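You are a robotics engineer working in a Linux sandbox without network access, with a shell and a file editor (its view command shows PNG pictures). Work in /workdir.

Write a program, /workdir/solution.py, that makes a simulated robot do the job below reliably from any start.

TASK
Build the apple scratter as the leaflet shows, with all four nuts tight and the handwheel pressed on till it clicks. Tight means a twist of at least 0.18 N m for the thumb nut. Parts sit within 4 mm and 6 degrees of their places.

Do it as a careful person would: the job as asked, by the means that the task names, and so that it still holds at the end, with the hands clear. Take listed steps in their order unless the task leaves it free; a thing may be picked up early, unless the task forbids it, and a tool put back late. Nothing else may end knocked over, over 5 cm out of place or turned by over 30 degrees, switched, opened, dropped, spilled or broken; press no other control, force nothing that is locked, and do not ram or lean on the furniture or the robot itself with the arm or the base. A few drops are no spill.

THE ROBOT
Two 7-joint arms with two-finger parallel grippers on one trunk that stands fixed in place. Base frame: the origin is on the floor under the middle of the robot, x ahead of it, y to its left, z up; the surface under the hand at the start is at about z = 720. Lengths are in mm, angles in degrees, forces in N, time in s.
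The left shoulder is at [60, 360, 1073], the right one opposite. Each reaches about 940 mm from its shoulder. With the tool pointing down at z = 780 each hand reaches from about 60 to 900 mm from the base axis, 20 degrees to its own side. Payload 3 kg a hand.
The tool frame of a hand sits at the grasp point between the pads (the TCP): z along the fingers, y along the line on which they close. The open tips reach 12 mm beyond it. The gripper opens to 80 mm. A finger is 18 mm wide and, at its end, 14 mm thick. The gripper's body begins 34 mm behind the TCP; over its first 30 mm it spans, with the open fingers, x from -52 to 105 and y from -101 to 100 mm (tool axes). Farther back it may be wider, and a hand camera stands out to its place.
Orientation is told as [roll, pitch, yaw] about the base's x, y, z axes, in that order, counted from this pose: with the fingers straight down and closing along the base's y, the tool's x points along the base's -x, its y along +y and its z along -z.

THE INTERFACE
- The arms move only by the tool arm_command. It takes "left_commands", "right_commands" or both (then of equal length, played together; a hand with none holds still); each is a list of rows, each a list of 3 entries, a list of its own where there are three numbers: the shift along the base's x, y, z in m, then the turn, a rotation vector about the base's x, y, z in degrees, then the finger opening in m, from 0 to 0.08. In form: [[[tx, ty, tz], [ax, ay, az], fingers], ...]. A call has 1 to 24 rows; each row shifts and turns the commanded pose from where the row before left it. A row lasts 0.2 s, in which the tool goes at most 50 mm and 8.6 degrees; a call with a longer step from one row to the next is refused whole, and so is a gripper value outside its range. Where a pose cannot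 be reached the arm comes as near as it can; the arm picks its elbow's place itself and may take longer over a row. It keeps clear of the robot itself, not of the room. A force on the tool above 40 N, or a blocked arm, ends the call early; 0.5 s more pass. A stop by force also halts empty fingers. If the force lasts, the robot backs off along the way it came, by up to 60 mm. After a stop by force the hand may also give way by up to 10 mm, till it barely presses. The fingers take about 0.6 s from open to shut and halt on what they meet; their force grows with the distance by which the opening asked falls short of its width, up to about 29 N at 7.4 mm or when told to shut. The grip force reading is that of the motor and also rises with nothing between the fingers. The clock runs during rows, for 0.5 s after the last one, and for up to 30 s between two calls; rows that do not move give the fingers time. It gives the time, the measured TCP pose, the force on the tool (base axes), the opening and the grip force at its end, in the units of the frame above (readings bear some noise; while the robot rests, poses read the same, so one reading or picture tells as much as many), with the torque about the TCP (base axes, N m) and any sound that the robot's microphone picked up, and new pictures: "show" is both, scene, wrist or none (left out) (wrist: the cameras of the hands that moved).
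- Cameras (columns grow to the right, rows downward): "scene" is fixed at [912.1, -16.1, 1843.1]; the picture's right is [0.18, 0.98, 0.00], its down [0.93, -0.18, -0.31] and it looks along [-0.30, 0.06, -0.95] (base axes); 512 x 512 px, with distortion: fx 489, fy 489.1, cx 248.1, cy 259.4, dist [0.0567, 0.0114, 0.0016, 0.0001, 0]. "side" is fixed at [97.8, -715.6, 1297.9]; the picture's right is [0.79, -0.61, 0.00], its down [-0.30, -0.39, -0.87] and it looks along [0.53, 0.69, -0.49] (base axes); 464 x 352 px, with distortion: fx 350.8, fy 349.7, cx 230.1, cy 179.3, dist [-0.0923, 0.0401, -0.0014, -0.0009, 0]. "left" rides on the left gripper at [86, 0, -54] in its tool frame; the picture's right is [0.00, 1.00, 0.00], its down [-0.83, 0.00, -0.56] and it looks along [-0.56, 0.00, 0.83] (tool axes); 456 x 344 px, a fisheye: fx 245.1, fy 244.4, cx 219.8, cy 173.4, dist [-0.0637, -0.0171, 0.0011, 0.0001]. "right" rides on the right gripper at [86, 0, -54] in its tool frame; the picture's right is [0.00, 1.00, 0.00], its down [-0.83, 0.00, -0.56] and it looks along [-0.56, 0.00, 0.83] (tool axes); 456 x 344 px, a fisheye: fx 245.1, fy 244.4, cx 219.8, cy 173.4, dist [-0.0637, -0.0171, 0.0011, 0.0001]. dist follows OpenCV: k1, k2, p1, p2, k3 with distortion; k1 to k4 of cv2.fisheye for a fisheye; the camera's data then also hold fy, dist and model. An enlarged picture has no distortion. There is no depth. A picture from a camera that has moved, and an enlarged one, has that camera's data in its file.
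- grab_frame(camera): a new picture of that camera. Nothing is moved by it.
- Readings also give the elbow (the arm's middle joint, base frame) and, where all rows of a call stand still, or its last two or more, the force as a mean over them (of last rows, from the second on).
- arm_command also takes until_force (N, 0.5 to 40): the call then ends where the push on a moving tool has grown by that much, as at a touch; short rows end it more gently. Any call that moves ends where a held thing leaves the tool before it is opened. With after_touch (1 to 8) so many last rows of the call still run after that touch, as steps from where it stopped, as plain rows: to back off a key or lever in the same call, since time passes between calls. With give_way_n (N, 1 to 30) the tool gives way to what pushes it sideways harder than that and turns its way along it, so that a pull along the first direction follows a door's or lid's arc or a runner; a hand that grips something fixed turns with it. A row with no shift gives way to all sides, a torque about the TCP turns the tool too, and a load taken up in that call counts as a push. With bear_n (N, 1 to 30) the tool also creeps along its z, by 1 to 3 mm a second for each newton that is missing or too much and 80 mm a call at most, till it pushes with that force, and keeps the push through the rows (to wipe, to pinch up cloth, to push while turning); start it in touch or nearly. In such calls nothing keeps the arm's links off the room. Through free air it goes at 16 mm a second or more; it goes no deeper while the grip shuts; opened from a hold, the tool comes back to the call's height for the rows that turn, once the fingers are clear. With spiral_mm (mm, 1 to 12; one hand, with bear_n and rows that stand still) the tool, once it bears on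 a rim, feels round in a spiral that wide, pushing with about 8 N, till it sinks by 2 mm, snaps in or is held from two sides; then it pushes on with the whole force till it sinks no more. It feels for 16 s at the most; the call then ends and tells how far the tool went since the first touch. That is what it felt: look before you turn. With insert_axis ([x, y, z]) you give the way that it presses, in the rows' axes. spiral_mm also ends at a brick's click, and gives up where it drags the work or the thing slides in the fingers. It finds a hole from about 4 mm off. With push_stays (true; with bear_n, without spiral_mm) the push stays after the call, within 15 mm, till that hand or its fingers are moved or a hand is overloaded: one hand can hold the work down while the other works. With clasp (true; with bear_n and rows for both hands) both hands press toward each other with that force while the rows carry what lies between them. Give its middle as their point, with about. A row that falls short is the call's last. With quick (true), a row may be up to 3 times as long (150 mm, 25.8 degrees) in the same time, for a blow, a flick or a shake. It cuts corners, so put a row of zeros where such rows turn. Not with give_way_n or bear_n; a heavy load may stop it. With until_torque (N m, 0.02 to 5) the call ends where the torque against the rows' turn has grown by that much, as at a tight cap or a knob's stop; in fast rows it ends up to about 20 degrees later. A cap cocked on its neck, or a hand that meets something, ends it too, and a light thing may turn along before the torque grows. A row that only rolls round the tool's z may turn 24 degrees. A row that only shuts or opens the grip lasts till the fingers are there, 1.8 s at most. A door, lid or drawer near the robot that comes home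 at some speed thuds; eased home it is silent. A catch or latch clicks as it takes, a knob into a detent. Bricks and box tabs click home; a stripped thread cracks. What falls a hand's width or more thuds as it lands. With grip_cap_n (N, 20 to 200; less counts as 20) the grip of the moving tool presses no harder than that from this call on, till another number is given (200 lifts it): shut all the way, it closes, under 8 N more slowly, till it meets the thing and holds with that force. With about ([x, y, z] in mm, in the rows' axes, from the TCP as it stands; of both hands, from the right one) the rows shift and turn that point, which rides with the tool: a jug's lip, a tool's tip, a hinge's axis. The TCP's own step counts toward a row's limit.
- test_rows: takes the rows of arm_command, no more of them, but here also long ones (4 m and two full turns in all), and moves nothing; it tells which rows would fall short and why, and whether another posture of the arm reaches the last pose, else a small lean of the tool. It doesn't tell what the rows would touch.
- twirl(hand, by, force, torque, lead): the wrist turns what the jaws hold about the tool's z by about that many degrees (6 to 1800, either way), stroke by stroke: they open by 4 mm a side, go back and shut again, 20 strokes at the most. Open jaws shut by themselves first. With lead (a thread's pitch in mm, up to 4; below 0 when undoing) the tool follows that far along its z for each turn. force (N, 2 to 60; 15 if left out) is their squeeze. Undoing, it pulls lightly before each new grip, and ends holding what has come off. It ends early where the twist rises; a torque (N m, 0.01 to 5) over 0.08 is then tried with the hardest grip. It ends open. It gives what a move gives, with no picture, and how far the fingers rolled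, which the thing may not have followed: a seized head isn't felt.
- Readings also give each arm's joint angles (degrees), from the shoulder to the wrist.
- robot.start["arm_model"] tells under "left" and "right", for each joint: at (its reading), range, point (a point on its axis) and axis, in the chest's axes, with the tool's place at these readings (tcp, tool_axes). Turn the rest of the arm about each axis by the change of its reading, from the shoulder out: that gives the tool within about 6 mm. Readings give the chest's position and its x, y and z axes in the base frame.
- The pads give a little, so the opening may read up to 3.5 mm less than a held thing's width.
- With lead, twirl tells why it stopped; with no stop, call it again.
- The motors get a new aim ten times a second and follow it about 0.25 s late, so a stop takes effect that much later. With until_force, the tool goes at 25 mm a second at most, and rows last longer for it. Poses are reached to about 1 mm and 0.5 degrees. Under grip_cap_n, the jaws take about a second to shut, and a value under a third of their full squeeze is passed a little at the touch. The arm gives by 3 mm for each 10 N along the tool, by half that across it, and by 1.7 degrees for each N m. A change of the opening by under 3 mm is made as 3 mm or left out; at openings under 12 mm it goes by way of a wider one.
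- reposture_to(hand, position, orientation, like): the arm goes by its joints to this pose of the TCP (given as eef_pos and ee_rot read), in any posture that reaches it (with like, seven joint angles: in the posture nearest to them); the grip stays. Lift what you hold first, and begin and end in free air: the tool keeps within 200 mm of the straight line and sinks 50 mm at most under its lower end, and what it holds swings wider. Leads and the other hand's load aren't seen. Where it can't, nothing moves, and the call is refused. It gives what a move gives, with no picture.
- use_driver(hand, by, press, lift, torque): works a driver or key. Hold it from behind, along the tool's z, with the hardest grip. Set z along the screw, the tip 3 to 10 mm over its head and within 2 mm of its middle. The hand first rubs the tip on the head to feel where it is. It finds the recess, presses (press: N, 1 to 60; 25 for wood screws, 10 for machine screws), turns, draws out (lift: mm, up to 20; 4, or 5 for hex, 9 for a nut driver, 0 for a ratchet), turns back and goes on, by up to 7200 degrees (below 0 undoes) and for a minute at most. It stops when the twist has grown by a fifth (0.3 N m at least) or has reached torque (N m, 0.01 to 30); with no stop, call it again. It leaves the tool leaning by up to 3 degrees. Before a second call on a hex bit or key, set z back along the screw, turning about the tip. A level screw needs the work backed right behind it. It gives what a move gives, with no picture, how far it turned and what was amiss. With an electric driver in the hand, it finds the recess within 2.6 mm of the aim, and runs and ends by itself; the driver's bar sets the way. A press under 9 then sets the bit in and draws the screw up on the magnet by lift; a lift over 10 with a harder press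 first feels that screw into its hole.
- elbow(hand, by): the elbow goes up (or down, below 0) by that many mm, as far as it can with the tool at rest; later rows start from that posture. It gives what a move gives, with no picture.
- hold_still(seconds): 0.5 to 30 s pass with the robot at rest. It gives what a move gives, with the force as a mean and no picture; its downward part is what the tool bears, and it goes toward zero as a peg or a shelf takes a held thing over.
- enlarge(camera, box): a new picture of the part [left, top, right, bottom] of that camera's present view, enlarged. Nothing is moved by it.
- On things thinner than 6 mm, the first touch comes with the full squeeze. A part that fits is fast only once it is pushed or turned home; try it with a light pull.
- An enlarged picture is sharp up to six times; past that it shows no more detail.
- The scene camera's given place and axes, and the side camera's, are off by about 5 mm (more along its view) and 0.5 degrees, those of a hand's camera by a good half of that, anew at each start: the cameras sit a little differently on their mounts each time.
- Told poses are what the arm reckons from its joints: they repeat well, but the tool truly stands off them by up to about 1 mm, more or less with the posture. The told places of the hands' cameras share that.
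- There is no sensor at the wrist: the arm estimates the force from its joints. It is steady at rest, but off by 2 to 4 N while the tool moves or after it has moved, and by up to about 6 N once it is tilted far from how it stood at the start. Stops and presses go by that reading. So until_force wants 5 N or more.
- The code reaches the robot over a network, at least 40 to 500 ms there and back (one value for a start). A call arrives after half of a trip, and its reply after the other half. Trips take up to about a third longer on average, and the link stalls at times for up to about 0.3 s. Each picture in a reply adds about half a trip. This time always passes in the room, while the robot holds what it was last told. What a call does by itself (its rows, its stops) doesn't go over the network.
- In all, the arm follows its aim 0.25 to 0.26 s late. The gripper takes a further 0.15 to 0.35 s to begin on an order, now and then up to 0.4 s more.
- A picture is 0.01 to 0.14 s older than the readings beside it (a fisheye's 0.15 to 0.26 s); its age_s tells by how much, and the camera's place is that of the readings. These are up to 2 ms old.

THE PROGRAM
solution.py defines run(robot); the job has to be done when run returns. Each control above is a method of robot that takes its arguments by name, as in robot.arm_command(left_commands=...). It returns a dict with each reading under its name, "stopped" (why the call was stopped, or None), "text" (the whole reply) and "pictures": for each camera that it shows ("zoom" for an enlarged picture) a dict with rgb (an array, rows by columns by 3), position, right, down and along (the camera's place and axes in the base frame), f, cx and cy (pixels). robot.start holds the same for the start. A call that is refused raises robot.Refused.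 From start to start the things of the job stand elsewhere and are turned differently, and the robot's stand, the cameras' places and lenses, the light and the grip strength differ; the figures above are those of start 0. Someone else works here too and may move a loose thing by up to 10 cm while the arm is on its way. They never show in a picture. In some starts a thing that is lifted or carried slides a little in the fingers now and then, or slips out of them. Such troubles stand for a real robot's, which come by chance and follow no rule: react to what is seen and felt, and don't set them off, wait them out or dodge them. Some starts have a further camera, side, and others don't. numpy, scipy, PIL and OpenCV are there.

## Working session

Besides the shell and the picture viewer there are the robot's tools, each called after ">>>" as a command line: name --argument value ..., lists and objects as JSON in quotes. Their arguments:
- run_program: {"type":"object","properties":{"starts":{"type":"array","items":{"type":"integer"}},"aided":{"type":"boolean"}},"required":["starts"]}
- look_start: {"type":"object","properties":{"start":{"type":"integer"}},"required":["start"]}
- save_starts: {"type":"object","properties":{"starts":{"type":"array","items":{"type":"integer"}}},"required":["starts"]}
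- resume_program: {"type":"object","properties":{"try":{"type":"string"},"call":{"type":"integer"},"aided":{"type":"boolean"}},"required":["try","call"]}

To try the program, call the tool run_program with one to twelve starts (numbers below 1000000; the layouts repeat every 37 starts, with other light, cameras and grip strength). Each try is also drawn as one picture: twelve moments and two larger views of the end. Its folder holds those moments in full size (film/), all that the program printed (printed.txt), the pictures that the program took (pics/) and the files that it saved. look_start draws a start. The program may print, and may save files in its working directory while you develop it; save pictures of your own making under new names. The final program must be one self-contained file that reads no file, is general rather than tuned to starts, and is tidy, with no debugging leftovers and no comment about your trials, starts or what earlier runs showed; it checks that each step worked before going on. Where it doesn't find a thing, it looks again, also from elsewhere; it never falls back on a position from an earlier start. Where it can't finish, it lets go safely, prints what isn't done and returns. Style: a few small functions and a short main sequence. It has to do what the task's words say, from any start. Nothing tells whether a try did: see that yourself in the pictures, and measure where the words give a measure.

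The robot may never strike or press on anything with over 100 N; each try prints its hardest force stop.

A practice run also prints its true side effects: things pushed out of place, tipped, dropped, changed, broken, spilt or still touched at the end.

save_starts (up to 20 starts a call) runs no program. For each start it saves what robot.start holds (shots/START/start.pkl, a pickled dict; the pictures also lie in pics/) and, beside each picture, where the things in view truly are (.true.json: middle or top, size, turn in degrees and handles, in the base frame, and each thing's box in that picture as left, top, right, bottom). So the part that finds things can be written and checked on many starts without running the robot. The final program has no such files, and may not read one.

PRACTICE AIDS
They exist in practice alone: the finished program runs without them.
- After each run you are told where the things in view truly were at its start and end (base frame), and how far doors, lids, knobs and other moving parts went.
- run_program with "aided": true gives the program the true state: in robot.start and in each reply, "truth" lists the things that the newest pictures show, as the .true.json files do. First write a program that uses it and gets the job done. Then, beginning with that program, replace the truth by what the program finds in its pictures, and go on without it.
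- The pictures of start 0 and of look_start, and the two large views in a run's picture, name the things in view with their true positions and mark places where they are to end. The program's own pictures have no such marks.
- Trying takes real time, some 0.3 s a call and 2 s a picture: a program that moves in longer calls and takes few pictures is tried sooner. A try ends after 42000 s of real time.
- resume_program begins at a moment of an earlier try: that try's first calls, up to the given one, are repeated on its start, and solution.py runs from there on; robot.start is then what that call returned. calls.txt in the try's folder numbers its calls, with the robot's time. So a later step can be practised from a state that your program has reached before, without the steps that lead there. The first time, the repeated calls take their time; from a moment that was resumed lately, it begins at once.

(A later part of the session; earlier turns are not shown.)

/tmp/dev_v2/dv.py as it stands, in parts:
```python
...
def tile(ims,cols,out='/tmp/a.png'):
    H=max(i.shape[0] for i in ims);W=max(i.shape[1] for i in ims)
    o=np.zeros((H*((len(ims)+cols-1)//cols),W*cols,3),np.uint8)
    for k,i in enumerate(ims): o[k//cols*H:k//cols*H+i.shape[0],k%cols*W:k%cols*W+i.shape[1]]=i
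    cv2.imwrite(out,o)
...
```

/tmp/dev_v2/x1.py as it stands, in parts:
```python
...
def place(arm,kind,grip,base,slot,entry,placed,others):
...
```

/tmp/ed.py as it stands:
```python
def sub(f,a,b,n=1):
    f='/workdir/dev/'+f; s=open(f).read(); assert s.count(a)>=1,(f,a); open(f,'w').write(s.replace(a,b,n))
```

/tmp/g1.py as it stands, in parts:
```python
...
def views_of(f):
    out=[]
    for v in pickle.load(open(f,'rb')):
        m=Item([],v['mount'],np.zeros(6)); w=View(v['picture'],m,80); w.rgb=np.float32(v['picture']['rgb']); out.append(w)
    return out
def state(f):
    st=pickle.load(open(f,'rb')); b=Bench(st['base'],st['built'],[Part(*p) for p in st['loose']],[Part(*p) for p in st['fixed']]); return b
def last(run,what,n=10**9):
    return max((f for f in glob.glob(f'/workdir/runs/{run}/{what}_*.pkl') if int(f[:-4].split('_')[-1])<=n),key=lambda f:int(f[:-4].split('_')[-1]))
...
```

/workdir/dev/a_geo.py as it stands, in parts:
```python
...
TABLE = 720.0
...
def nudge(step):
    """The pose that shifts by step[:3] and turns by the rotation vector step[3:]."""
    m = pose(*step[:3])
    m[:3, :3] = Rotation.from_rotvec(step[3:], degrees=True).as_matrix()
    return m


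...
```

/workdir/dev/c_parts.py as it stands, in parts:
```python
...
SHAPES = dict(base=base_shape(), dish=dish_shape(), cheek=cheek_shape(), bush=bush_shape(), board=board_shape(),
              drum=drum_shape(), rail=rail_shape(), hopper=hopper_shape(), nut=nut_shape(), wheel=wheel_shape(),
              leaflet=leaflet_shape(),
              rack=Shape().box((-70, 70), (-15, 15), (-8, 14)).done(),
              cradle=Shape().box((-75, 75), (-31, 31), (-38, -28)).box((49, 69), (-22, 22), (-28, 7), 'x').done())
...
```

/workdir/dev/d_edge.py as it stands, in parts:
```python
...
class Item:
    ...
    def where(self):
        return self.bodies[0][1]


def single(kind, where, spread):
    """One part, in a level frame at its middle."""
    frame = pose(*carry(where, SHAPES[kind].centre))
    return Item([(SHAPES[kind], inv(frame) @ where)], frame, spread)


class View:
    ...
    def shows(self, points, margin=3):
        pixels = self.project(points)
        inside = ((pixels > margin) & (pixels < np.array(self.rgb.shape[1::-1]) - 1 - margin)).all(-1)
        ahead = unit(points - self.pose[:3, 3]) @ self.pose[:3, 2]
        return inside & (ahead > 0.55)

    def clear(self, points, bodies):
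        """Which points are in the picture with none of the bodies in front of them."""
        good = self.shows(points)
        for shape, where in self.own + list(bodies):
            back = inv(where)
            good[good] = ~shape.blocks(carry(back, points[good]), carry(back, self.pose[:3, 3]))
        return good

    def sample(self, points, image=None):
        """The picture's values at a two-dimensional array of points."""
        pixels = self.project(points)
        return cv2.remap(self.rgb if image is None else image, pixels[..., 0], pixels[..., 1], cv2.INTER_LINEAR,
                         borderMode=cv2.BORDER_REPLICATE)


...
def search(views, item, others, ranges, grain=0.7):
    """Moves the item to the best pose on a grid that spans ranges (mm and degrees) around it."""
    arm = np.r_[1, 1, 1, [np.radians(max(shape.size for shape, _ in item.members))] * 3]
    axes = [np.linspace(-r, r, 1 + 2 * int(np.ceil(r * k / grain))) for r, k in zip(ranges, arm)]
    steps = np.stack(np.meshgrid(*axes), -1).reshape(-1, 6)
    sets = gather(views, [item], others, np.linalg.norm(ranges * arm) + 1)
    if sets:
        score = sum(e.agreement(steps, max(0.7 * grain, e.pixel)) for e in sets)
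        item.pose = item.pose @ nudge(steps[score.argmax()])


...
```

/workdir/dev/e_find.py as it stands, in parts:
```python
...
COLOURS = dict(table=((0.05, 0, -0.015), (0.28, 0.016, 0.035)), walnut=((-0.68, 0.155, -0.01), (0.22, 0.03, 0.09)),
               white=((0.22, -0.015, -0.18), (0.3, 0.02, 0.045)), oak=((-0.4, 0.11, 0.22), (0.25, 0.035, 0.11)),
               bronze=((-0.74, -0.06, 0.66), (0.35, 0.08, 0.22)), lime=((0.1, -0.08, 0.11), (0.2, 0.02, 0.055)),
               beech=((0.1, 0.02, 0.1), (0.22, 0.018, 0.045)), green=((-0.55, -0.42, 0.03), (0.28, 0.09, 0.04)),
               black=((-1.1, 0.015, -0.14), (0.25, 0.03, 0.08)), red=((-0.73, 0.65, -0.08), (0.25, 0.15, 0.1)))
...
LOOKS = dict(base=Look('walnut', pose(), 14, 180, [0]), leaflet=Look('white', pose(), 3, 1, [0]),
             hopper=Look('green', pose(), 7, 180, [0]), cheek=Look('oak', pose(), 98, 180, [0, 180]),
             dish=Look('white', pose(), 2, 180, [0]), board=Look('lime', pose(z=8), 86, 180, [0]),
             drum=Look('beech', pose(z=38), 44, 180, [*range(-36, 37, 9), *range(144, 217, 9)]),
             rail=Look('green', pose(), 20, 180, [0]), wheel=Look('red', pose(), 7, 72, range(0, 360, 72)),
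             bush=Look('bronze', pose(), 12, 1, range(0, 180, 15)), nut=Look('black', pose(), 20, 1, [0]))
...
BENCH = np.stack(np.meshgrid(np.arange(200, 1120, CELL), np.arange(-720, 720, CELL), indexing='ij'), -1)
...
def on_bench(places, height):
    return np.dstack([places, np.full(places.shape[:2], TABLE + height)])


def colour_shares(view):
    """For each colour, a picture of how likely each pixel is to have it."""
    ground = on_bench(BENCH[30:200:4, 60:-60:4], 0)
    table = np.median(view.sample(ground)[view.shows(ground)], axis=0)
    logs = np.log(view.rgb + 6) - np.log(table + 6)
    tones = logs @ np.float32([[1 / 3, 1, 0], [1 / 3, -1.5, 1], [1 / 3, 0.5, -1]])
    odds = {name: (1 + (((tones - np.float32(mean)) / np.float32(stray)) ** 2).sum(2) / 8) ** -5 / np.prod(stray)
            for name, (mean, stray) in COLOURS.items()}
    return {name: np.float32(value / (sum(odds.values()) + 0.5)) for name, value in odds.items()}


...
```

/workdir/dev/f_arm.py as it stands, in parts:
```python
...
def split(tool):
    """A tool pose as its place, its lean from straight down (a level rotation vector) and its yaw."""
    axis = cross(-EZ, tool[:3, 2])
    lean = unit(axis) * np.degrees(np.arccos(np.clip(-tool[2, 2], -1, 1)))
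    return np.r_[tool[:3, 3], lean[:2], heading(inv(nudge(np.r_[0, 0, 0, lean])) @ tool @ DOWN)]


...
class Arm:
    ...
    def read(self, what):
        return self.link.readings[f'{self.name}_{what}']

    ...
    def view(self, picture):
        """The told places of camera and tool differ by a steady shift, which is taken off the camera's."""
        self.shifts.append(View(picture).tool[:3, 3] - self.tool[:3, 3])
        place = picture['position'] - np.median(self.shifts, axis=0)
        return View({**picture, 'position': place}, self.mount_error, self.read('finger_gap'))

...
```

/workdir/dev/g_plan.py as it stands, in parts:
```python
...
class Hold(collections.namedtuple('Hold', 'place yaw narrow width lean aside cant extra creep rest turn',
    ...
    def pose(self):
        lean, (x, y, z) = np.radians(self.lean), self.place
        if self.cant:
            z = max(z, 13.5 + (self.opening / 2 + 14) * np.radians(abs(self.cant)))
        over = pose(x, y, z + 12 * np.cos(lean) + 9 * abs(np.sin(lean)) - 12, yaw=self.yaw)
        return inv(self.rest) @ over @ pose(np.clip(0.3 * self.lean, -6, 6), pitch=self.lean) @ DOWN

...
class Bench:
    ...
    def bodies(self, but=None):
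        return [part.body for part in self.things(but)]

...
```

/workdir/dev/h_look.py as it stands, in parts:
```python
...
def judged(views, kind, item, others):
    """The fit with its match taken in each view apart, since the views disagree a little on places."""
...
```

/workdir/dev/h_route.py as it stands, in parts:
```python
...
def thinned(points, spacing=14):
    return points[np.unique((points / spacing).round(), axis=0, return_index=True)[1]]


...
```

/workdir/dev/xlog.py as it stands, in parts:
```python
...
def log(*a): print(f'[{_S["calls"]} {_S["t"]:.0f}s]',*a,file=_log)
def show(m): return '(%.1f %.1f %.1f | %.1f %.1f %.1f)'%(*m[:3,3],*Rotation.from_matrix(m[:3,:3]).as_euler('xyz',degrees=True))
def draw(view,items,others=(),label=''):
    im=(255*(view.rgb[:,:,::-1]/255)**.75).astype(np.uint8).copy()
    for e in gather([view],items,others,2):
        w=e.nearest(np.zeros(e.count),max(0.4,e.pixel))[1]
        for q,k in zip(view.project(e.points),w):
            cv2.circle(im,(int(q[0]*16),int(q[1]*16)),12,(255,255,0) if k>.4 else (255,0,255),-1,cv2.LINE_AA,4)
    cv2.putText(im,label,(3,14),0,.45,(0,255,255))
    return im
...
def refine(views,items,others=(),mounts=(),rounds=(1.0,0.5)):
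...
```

```bash
cd /workdir; python3 - <<'EOF'
import cv2,numpy as np
a=cv2.imread('runs/026_start75/best_538.jpg'); b=cv2.imread('runs/026_start75/best_448.jpg')
cv2.imwrite('/tmp/a.jpg',np.vstack([a,b]))
EOF
sed -n '/^\[161 383s\] STAGE/,/^\[183/p' runs/026_start88/log.txt | cut -c1-330; echo; grep -A12 'FIT wheel' runs/026_start77/log.txt | cut -c1-300 | head -5;  grep -A12 'FIT wheel' runs/026_start82/log.txt | cut -c1-300 | head -5; echo; grep -A10 'FIT wheel' runs/026_start78/log.txt | cut -c1-330 | head -11
```

```text
[161 383s] STAGE wheel right score -1.1 from (942.2 -251.7 719.9 | 0.0 0.0 -84.0) tool (907.5 -267.2 736.1 | 0.0 47.0 -156.0) open 16 l47 o0 c0 t0 to (398.3 -400.0 720.0 | 0.0 0.0 0.0)
[171 422s]       drift -38 -> -32 z 864 [ 28.  47. -32.  73.  70.  31. 119.] [10. 62.  0. 60. 85. 11. 85.]
[175 436s]    #18 sight [ 0.45  1.03  0.15 -0.    0.   -0.05] m=0.72/0.47
[179 445s]       arm_command in ['pick', 'descend'] STOP stopped in row 6 (right hand): the arm was blocked (hand on something outside); the commanded pose is now the measured one heard None F [-1.4, -2.2, 0.2] T [0.14, -0.17, -0.02] at [909.0, -266.9, 750.2]
[183 451s]       arm_command in ['descend', 'settle'] STOP stopped in row 4 (right hand): the arm was blocked; the commanded pose is now the measured one heard None F [-1.0, -2.3, -0.2] T [0.22, -0.09, 0.21] at [907.4, -267.2, 758.4]

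[975 2367s] FIT wheel right score 7.1 from (378.0 179.6 719.9 | -0.0 0.0 0.5) tool (378.0 179.6 742.4 | -0.0 0.0 40.5) open 40 l0 o0 c0 t0 to (615.3 -80.3 833.0 | -90.0 45.0 176.2)
[979 2381s]       drift 33 -> 2 z 925 [ 37.  -7.   2. 152.   0.  36.  15.] [ 39.  -7.   0. 152.   0.  36.  15.]
[983 2386s]    #185 sight [-0.51  0.63 -0.18  0.   -0.   -0.08] m=0.79/0.59
[988 2395s]       arm_command in ['pick', 'fingers'] STOP stopped in row 1 (right hand): the force on the tool passed its limit at 40 N (the readings are from after the stop); the commanded pose is now the measured one heard None F [-0.3, -0.8, -1.2] T [0.03, 0.15, 0.01] at [376.7, 180.4, 742.3]
[990 2398s]    #186 feel gap 25.6 [ 0.11  1.08  3.12 -0.05 -0.19 -0.03] m=0.78/0.37 [ 0.1   1.08  3.15 -0.06 -0.2  -0.04] m=0.78/0.37
[920 2058s] FIT wheel right score 3.7 from (397.8 -259.4 719.9 | 0.0 0.0 -0.8) tool (397.8 -259.4 742.4 | 0.0 -0.0 39.2) open 40 l0 o0 c0 t0 to (586.8 -163.2 832.6 | -90.0 45.0 177.3)
[922 2064s]       drift 31 -> -0 z 960 [  26.    7.   -0.  128.    0.   46. -113.] [  25.    7.    0.  128.    0.   46. -113.]
[926 2070s]    #185 sight [ 0.07  0.26 -0.25  0.   -0.    0.03] m=0.78/0.59
[930 2076s]       arm_command in ['pick', 'fingers'] STOP stopped in row 1 (right hand): the force on the tool passed its limit at 40 N (the readings are from after the stop); the commanded pose is now the measured one heard None F [-1.1, 2.4, 8.1] T [-0.46, 0.19, -0.18] at [397.9, -259.7, 742.3]
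[932 2078s]    #186 feel gap 25.6 [ 0.34 -0.35  2.49 -0.17 -0.24 -0.27] m=0.77/0.37 [ 0.34 -0.35  2.51 -0.18 -0.26 -0.27] m=0.77/0.37

[1064 2588s] FIT wheel right score 8.5 from (825.2 -213.8 720.2 | -0.0 0.0 109.9) tool (825.2 -213.8 742.7 | -0.0 -0.0 69.9) open 40 l0 o0 c0 t0 to (627.9 -39.9 833.6 | 90.0 45.0 -1.9)
[1071 2604s]    #192 sight [-0.34 -0.42  1.15  0.   -0.   -0.24] m=0.70/0.59
[1079 2619s]    #193 feel gap 25.1 [-1.23 -0.14  1.46 -0.23 -0.31  0.08] m=0.30/0.37 [ 3.79  0.66  4.87 -0.13 -9.03  0.56] m=0.38/0.39
[1082 2631s]       drift 25 -> 1 z 800 [  8.  34.   1. 118.  76.  51. -16.] [  9.  35.   0. 117.  77.  51. -16.]
[1086 2639s]    #194 feel gap 23.6 [ 0.98 -0.25 -0.67 -0.03 -0.75 -0.02] m=0.30/0.39 [ -8.31  -0.92   7.22   0.12 -11.55   0.12] m=0.34/0.38
[1087 2641s]       arm_command in ['aim', 'settle'] STOP stopped in row 5 (right hand): the arm was blocked; the commanded pose is now the measured one heard None F [-3.9, 3.3, 0.7] T [-0.12, -0.07, -0.27] at [626.3, -121.6, 833.8]
[1087 2641s] TROUBLE in carry_out the right hand falls short
[1096 2665s] TROUBLE in travel the right hand falls short
[1124 2711s]    #195 survey [ 0.44  0.19  1.    0.   -0.    0.17] m=0.62/1.20
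[1124 2711s] GUESSES wheel 0.70(806,-216,0,0) 0.35(758,-204,0,0) 0.33(779,-261,0,0)
[1137 2734s] BEST wheel (805.6 -217.7 721.9 | -0.0 -0.0 94.3) m=0.67/2.00
```

View /tmp/a.jpg

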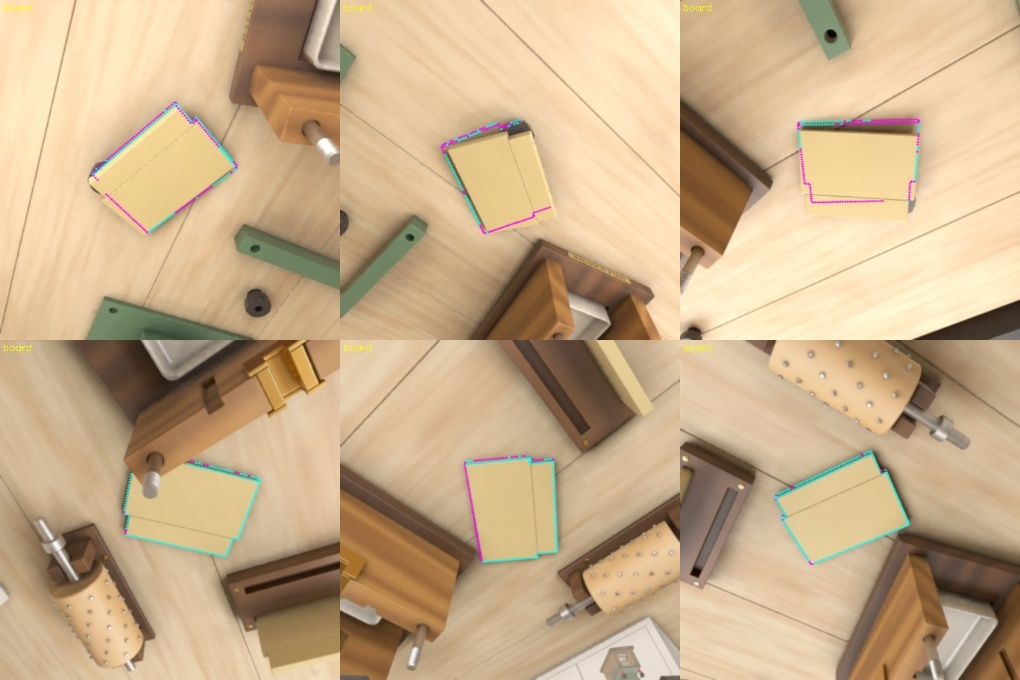

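```bash
cd /workdir; grep -A7 'FIT hopper' runs/026_start85/log.txt | cut -c1-200 | head -8; python3 - <<'EOF'
import cv2,numpy as np,re
n=int(re.findall(r'#(\d+) aim',open('runs/026_start85/log.txt').read().split('FIT hopper')[1])[1])
fs=['runs/026_start78/d192.jpg','runs/026_start78/d193.jpg','runs/026_start78/d194.jpg','runs/026_start77/d185.jpg','runs/026_start77/d186.jpg',f'runs/026_start85/d{n:03d}.jpg']
ims=[cv2.imread(f) for f in fs]; ims=[cv2.resize(i,(456,344 if i.shape[0]!=i.shape[1] else 456))[:400] for i in ims]
ims=[np.vstack([i,np.zeros((400-i.shape[0],456,3),np.uint8)]) for i in ims]
cv2.imwrite('/tmp/a.jpg',np.vstack([np.hstack(ims[:3]),np.hstack(ims[3:])]))
EOF
```

```text
[659 1223s] FIT hopper right score 6.5 from (622.4 -369.4 719.8 | 0.0 -0.0 17.9) tool (622.4 -369.4 769.8 | 0.0 -0.0 17.9) open 80 l0 o0 c0 t0 to (511.5 3.4 862.0 | 0.0 0.0 77.0)
[663 1231s]    #111 sight [-0.19  0.04  0.42  0.   -0.    0.22] m=0.74/0.51
[671 1245s]    #112 feel gap 78.1 [-0.04  0.16 -0.49  0.11 -0.24 -0.03] m=0.58/0.43 [-0.01  0.1  -0.57  0.07 -0.31 -0.04] m=0.58/0.43
[677 1258s]    #113 feel gap 78.1 [-0.03  0.59  0.23  0.15  0.28 -0.04] m=0.64/0.45 [-0.03  0.59  0.23  0.15  0.28 -0.04] m=0.64/0.45
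[682 1267s]    #114 aim [ 3.13  2.75 -0.04  0.    0.    1.84] m=0.56/0.04 [-0.14 -0.19  0.01  0.05  0.06 -0.03] m=0.65/0.45
[687 1276s]    #115 aim [-1.16 -0.56 -0.05  0.    0.   -0.41] m=0.52/0.04 [ 0.53 -0.06 -0.03 -0.    0.    0.09] m=0.65/0.45
[691 1283s]    #116 aim [-0.   -0.1  -0.07  0.    0.   -0.  ] m=0.54/0.04 [ 0.07  0.02 -0.14 -0.   -0.03  0.07] m=0.64/0.44
[695 1292s]       arm_command in ['carry_out', 'insert'] STOP stopped in row 5 (right hand): the force on the tool changed by as much as was asked; the commanded pose now lies on the row's line, as fa
```

View /tmp/a.jpg

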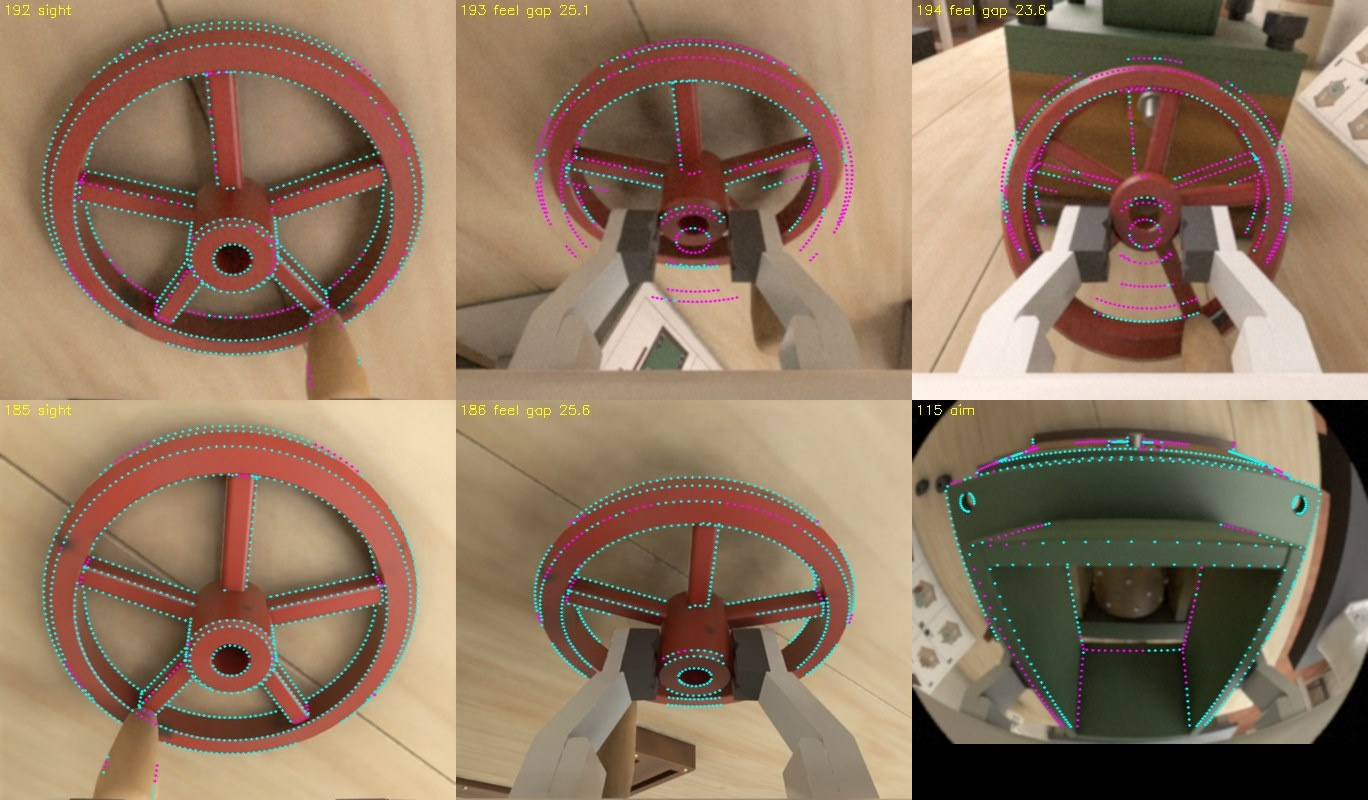

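```bash
cd /workdir; cp -r dev /tmp/dev_v3; cat > /tmp/tumble.py <<'EOF'
def tumbled(kind, place, views, others):
    """A pose in any turn that keeps the part within its colour in all the views, bred from random ones."""
    shape, rng = SHAPES[kind], np.random.default_rng(0)
    line = np.linspace(-1, 1, 64) * (1.4 * shape.size + 15)
    grid = place + np.stack(np.meshgrid(line, line, line, indexing='ij'), -1).reshape(64, -1, 3)
    seen = np.array([view.clear(grid.reshape(-1, 3), others).reshape(64, -1) for view in views])
    shares = np.array([view.sample(grid, colour_shares(view)[LOOKS[kind].colour]) for view in views])
    solid = np.where(seen, shares, 0.6).prod(0) * seen.any(0) - (grid[..., 2] < TABLE - 3)
    solid = np.pad(solid.reshape(64, 64, 64)[1:-1, 1:-1, 1:-1], 1)
    points = thinned(shape.skin, shape.size / 5) - shape.centre
    odds = solid.clip(0).ravel() ** 2 + 1e-12
    middles, turns = grid.reshape(-1, 3)[rng.choice(odds.size, 4000, p=odds / odds.sum())], Rotation.random(4000, rng)
    for spread in np.geomspace(0.25, 0.02, 16):
        at = (middles[:, None] + points @ turns.as_matrix().transpose(0, 2, 1) - place - line[0]) / (line[1] - line[0])
        order = np.argsort(-solid[tuple(at.round().astype(int).clip(0, 63).T)].mean(0))
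        kept, noise = np.tile(order[:200], 8), rng.normal(0, spread, (1600, 6)) * (np.arange(1600) >= 200)[:, None]
        middles, turns = middles[kept] + 0.6 * shape.size * noise[:, :3], Rotation.from_rotvec(noise[:, 3:]) * turns[kept]
    return nudge(np.r_[middles[0], turns[0].as_rotvec(degrees=True)]) @ pose(*-shape.centre)
EOF
cat > /tmp/g3.py <<'EOF'
exec(open('/tmp/g1.py').read()); exec(open('/tmp/tumble.py').read())
import re
ims=[]
def flips(kind):
    shape=SHAPES[kind]; size=np.ptp(shape.corners,axis=0); out=[]
    for t in Rotation.create_group('O'):
        if np.abs(np.abs(t.as_matrix())@size-size).max()<0.5*shape.size and (np.abs(np.abs(t.as_matrix())@size-size)<8).all(): out.append(pose(*shape.centre)@nudge(np.r_[0,0,0,t.as_rotvec(degrees=True)])@pose(*-shape.centre))
    return out
for run in sys.argv[1:]:
  for n,kind,x,y,z,m in re.findall(r'\[(\d+) \d+s\] BEST (\w+) \((\S+) (\S+) (\S+) .*m=([\d.]+)',open(f'/workdir/runs/{run}/log.txt').read())[:2]:
    n=int(n); b=state(last(run,'state',n-1)); c=views_of(last(run,'close',n)); others=b.bodies()
    w=c[0].pose; A=sum(np.eye(3)-np.outer(v.pose[:3,2],v.pose[:3,2]) for v in c); place=np.linalg.solve(A,sum((np.eye(3)-np.outer(v.pose[:3,2],v.pose[:3,2]))@v.pose[:3,3] for v in c)); place[2]=TABLE+.5*SHAPES[kind].size
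    t=time.time(); P=tumbled(kind,place,c,others); t1=time.time()-t; its=[]
    for f in flips(kind):
        it=single(kind,P@f,(5,5,5,8,8,8)); refine(c,[it],others,rounds=(5,4,3,2,1.5,1,0.6)); its.append(judged(c,kind,it,others))
    it=max(its,key=lambda i:i.match)
    print(run,n,kind,x,y,z,m,'->',show(P),show(it.where),'%.2f'%it.match,len(its),'%.1fs %.1fs'%(t1,time.time()-t),flush=True)
    ims.append(cv2.resize(draw(c[0],[it],others,label=f'{run[-2:]} {n} {it.match:.2f}'),(260,260)))
tile(ims,5)
EOF
python3 -W ignore /tmp/g3.py 026_start{75,77,78,80,81,83,85,88} 025_start{74,89}
```

```text
026_start75 448 board 605.3 129.1 724.6 0.84 -> (604.9 131.6 729.5 | 89.41 -0.09 145.93) (605.2 129.2 725.0 | 89.94 0.01 145.69) 0.82 4 2.2s 2.6s
026_start75 538 board 474.0 -202.7 724.0 0.44 -> (466.7 -195.8 729.7 | -78.05 6.02 59.58) (468.1 -199.3 733.1 | 81.37 -7.57 -120.79) 0.62 4 1.9s 2.4s
026_start77 396 bush 463.7 -368.6 721.4 0.80 -> (465.2 -354.7 735.4 | -109.77 65.58 161.70) (463.4 -368.6 722.2 | -1.42 -0.04 -83.18) 0.76 24 1.9s 7.1s
026_start78 402 bush 417.2 -91.2 720.5 0.71 -> (428.8 -89.6 745.7 | -176.85 -26.75 163.31) (417.2 -91.2 751.5 | 178.78 -2.23 69.57) 0.46 24 1.9s 7.4s
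026_start78 653 rail 370.2 73.8 720.9 0.80 -> (368.0 81.3 737.0 | -176.86 85.26 133.61) (369.9 73.5 722.9 | 0.10 -1.31 -49.47) 0.78 8 2.1s 3.1s
026_start80 111 nut 769.4 -201.8 721.2 0.80 -> (774.7 -202.4 723.7 | -3.83 -20.28 10.06) (769.3 -202.0 722.4 | -0.32 0.09 99.40) 0.79 24 2.0s 5.3s
026_start80 163 nut 365.7 -139.4 733.2 0.75 -> (366.8 -137.7 733.4 | 84.97 -30.77 -102.78) (365.1 -139.2 735.5 | 90.06 -31.11 -111.45) 0.74 24 1.9s 5.3s
026_start81 95 rail 439.2 34.5 720.0 0.89 -> (435.4 37.8 728.7 | -1.63 79.61 -12.27) (439.4 34.5 719.9 | -0.14 -0.82 -10.51) 0.89 8 2.0s 2.9s
026_start81 231 bush 859.6 -77.0 720.6 0.78 -> (861.7 -77.0 731.0 | 77.78 12.54 -32.87) (856.0 -91.9 731.9 | -88.00 -1.97 -14.61) 0.49 24 1.1s 6.4s
026_start83 289 bush 438.7 129.8 721.0 0.75 -> (445.1 116.6 739.9 | -103.30 -50.02 17.76) (444.3 130.2 721.1 | -22.57 -1.31 97.59) 0.46 24 2.6s 8.7s
026_start83 374 bush 615.1 -134.1 720.6 0.74 -> (625.3 -126.2 734.3 | 88.35 68.30 -43.67) (615.5 -134.8 721.0 | -1.44 0.67 48.19) 0.76 24 2.1s 7.0s
026_start85 127 cheek 797.9 200.1 815.1 0.29 -> (691.6 237.8 868.9 | 85.61 -40.60 -85.77) (695.2 241.6 875.5 | -84.72 39.63 93.94) 0.32 4 1.7s 2.1s
026_start85 141 cheek 420.9 212.9 720.1 0.87 -> (430.4 221.0 720.4 | 0.05 5.63 -31.11) (432.7 209.8 809.6 | 180.00 -5.07 148.31) 0.47 4 1.8s 2.3sTraceback (most recent call last):
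  File "/tmp/g3.py", line 13, in <module>
    t=time.time(); P=tumbled(kind,place,c,others); t1=time.time()-t; its=[]
                     ~~~~~~~^^^^^^^^^^^^^^^^^^^^^
  File "<string>", line 12, in tumbled
  File "numpy/random/_generator.pyx", line 890, in numpy.random._generator.Generator.choice
ValueError: Probabilities contain NaN
```

```bash
cd /workdir; python3 - <<'EOF'
s=open('/tmp/g3.py').read()
s=s.replace("ims=[]\n","""ims=[]
def colour_shares(view):
    logs = np.log(view.rgb + 6) - np.log(TAB + 6)
    tones = logs @ np.float32([[1 / 3, 1, 0], [1 / 3, -1.5, 1], [1 / 3, 0.5, -1]])
    odds = {name: (1 + (((tones - np.float32(mean)) / np.float32(stray)) ** 2).sum(2) / 8) ** -5 / np.prod(stray)
            for name, (mean, stray) in COLOURS.items()}
    return {name: np.float32(value / (sum(odds.values()) + 0.5)) for name, value in odds.items()}
""",1)
s=s.replace("    t=time.time(); P=","""    V=[v for v in views_of(last(run,'views',n)) if np.allclose(v.mount_error.pose,c[0].mount_error.pose)]; g=on_bench(BENCH[30:200:4, 60:-60:4], 0); TAB=np.float32(np.median(np.vstack([v.sample(g)[v.shows(g)] for v in V]),axis=0))
    t=time.time(); P=""")
s=s.replace("(260,260)))","(200,200))); ims.append(cv2.resize(cv2.cvtColor(np.uint8(255*colour_shares(c[0])[LOOKS[kind].colour]),cv2.COLOR_GRAY2BGR),(200,200)))").replace('tile(ims,5)','tile(ims,6)')
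open('/tmp/g3.py','w').write(s)
EOF
python3 -W ignore /tmp/g3.py 026_start{75,78,80,81,85,88} 025_start74
```

```text
026_start75 448 board 605.3 129.1 724.6 0.84 -> (605.0 131.6 727.1 | 85.96 -1.11 146.70) (605.2 129.2 725.0 | -89.93 -0.01 -34.31) 0.82 4 2.2s 2.7s
026_start75 538 board 474.0 -202.7 724.0 0.44 -> (467.9 -198.6 741.8 | 82.85 -10.21 -121.60) (468.0 -199.3 733.2 | -81.38 7.58 59.21) 0.62 4 1.8s 2.3s
026_start78 402 bush 417.2 -91.2 720.5 0.71 -> (422.9 -78.1 735.4 | -104.97 64.87 149.16) (417.1 -91.2 751.4 | 178.62 -2.31 69.65) 0.46 24 1.8s 7.0s
026_start78 653 rail 370.2 73.8 720.9 0.80 -> (353.7 68.3 738.1 | -167.30 -87.86 -62.37) (362.7 81.6 733.8 | 146.13 88.64 97.00) 0.63 8 1.7s 2.6s
026_start80 111 nut 769.4 -201.8 721.2 0.80 -> (767.9 -198.0 721.7 | -10.55 2.98 -156.82) (769.2 -201.9 722.4 | -0.34 -0.00 -156.52) 0.79 24 1.9s 5.0s
026_start80 163 nut 365.7 -139.4 733.2 0.75 -> (355.1 -119.9 735.7 | 101.91 -13.85 -14.15) (365.1 -139.2 735.5 | 91.15 -77.16 -112.49) 0.74 24 1.9s 5.1s
026_start81 95 rail 439.2 34.5 720.0 0.89 -> (432.5 38.2 731.7 | -174.06 88.25 174.81) (439.3 34.5 720.0 | -0.13 -0.41 -10.50) 0.89 8 1.9s 2.8s
026_start81 231 bush 859.6 -77.0 720.6 0.78 -> (843.1 -107.2 737.7 | -145.74 84.52 -77.71) (851.9 -99.6 744.7 | -91.26 79.22 -15.95) 0.30 24 1.1s 6.6s
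026_start85 127 cheek 797.9 200.1 815.1 0.29 -> (627.4 237.8 871.9 | -90.14 -42.00 -91.78) (731.5 236.6 876.8 | -95.59 37.34 85.08) 0.30 4 1.7s 2.1s
026_start85 141 cheek 420.9 212.9 720.1 0.87 -> (434.9 223.5 721.1 | 0.83 4.80 -31.81) (433.7 209.4 813.3 | 175.35 -5.16 147.76) 0.43 4 1.8s 2.3s
026_start88 224 wheel 942.9 -251.3 721.0 0.69 -> (943.1 -252.8 722.1 | -1.07 -3.02 -82.55) (942.7 -251.3 721.5 | -0.02 -0.05 -84.20) 0.69 8 1.3s 4.0s
026_start88 282 wheel 943.1 -251.0 721.1 0.69 -> (941.4 -250.2 724.6 | 0.50 -0.48 56.08) (942.9 -251.0 721.6 | -0.01 -0.03 59.76) 0.66 8 1.3s 3.8s
025_start74 690 hopper 579.9 -282.4 719.7 0.72 -> (593.1 -309.0 780.4 | -177.59 -0.55 -147.16) (594.3 -306.5 719.5 | 0.72 -0.08 31.01) 0.34 4 1.7s 2.3s
```

View /tmp/a.png

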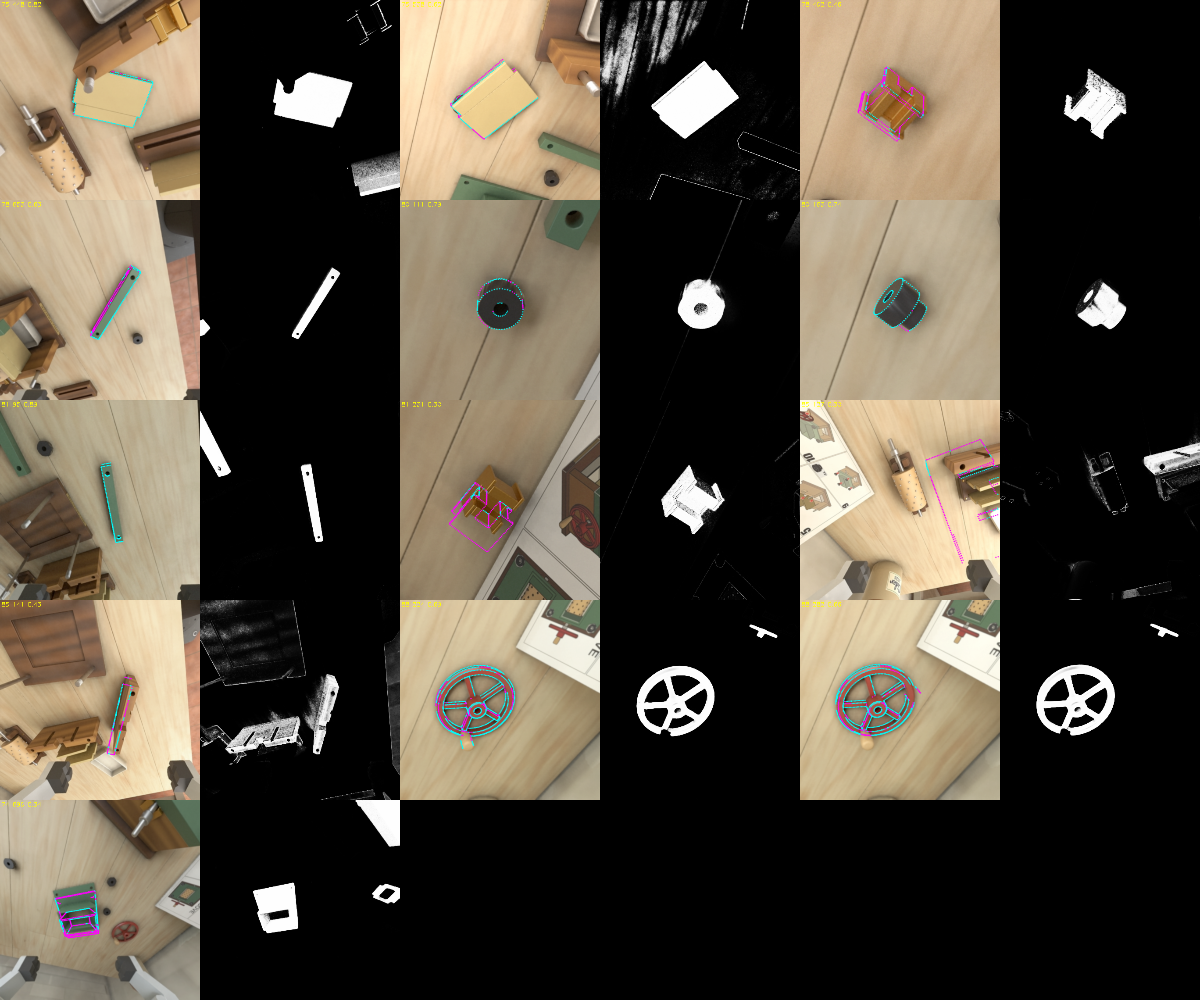

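```bash
cd /workdir; python3 - <<'EOF'
exec(open('/tmp/ed.py').read())
sub('d_edge.py','''    """Moves the item to the best pose on a grid that spans ranges (mm and degrees) around it."""''','''    """Moves the item to the best pose within ranges (mm and degrees): on a grid, or at random if all six are open."""''')
sub('d_edge.py','''    steps = np.stack(np.meshgrid(*axes), -1).reshape(-1, 6)
''','''    steps = (np.random.default_rng(0).triangular(-1, 0, 1, (20000, 6)) * ranges if ranges.all()
             else np.stack(np.meshgrid(*axes), -1).reshape(-1, 6))
''')
s=open('/tmp/g3.py').read()
s=s.replace("it=single(kind,P@f,(5,5,5,8,8,8)); refine(c,[it],others,rounds=(5,4,3,2,1.5,1,0.6));","""it=single(kind,P@f,(5,5,5,8,8,8))
        for reach in (20,12,6): search(c,it,others,reach*np.r_[1,1,1,[min(2,50/SHAPES[kind].size)]*3],reach/5)
        it.guess=it.pose; refine(c,[it],others,rounds=(2,1.5,1,0.6));""")
open('/tmp/g3.py','w').write(s)
EOF
python3 -W ignore /tmp/g3.py 026_start{75,78,80,81,85,88} 025_start74
```

```text
026_start75 448 board 605.3 129.1 724.6 0.84 -> (605.0 131.6 727.1 | 85.96 -1.11 146.70) (605.2 129.2 725.0 | -89.94 -0.01 -34.32) 0.82 4 2.1s 3.4s
026_start75 538 board 474.0 -202.7 724.0 0.44 -> (467.9 -198.6 741.8 | 82.85 -10.21 -121.60) (468.1 -199.8 731.7 | -76.00 6.96 59.67) 0.72 4 1.7s 3.0s
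026_start78 402 bush 417.2 -91.2 720.5 0.71 -> (422.9 -78.1 735.4 | -104.97 64.87 149.16) (418.8 -90.4 723.0 | -0.71 0.03 71.91) 0.71 24 1.8s 17.3s
026_start78 653 rail 370.2 73.8 720.9 0.80 -> (353.7 68.3 738.1 | -167.30 -87.86 -62.37) (369.9 73.4 722.9 | -0.10 1.40 130.54) 0.78 8 1.7s 3.8s
026_start80 111 nut 769.4 -201.8 721.2 0.80 -> (767.9 -198.0 721.7 | -10.55 2.98 -156.82) (769.1 -202.1 722.4 | 0.17 -0.37 -169.18) 0.79 24 1.8s 9.7s
026_start80 163 nut 365.7 -139.4 733.2 0.75 -> (355.1 -119.9 735.7 | 101.91 -13.85 -14.15) (365.1 -139.2 735.5 | 90.24 -74.82 -111.68) 0.74 24 1.8s 9.3s
026_start81 95 rail 439.2 34.5 720.0 0.89 -> (432.5 38.2 731.7 | -174.06 88.25 174.81) (439.3 34.5 720.0 | -0.13 -0.44 -10.50) 0.89 8 1.9s 4.2s
026_start81 231 bush 859.6 -77.0 720.6 0.78 -> (843.1 -107.2 737.7 | -145.74 84.52 -77.71) (859.7 -76.8 721.1 | 0.62 -0.56 -14.30) 0.76 24 1.1s 15.5s
026_start85 127 cheek 797.9 200.1 815.1 0.29 -> (627.4 237.8 871.9 | -90.14 -42.00 -91.78) (602.5 261.3 867.3 | -89.39 -42.71 -96.89) 0.39 4 1.7s 2.8s
026_start85 141 cheek 420.9 212.9 720.1 0.87 -> (434.9 223.5 721.1 | 0.83 4.80 -31.81) (420.6 213.2 720.3 | -0.04 0.22 -31.81) 0.88 4 2.0s 3.4s
026_start88 224 wheel 942.9 -251.3 721.0 0.69 -> (943.1 -252.8 722.1 | -1.07 -3.02 -82.55) (942.7 -251.3 721.5 | -0.01 -0.05 -84.20) 0.69 8 1.4s 7.4s
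026_start88 282 wheel 943.1 -251.0 721.1 0.69 -> (941.4 -250.2 724.6 | 0.50 -0.48 56.08) (942.9 -251.0 733.3 | -179.80 0.12 59.72) 0.68 8 1.3s 7.0s
025_start74 690 hopper 579.9 -282.4 719.7 0.72 -> (593.1 -309.0 780.4 | -177.59 -0.55 -147.16) (579.9 -282.4 719.3 | 0.14 0.03 -149.09) 0.73 4 1.7s 3.0s
```

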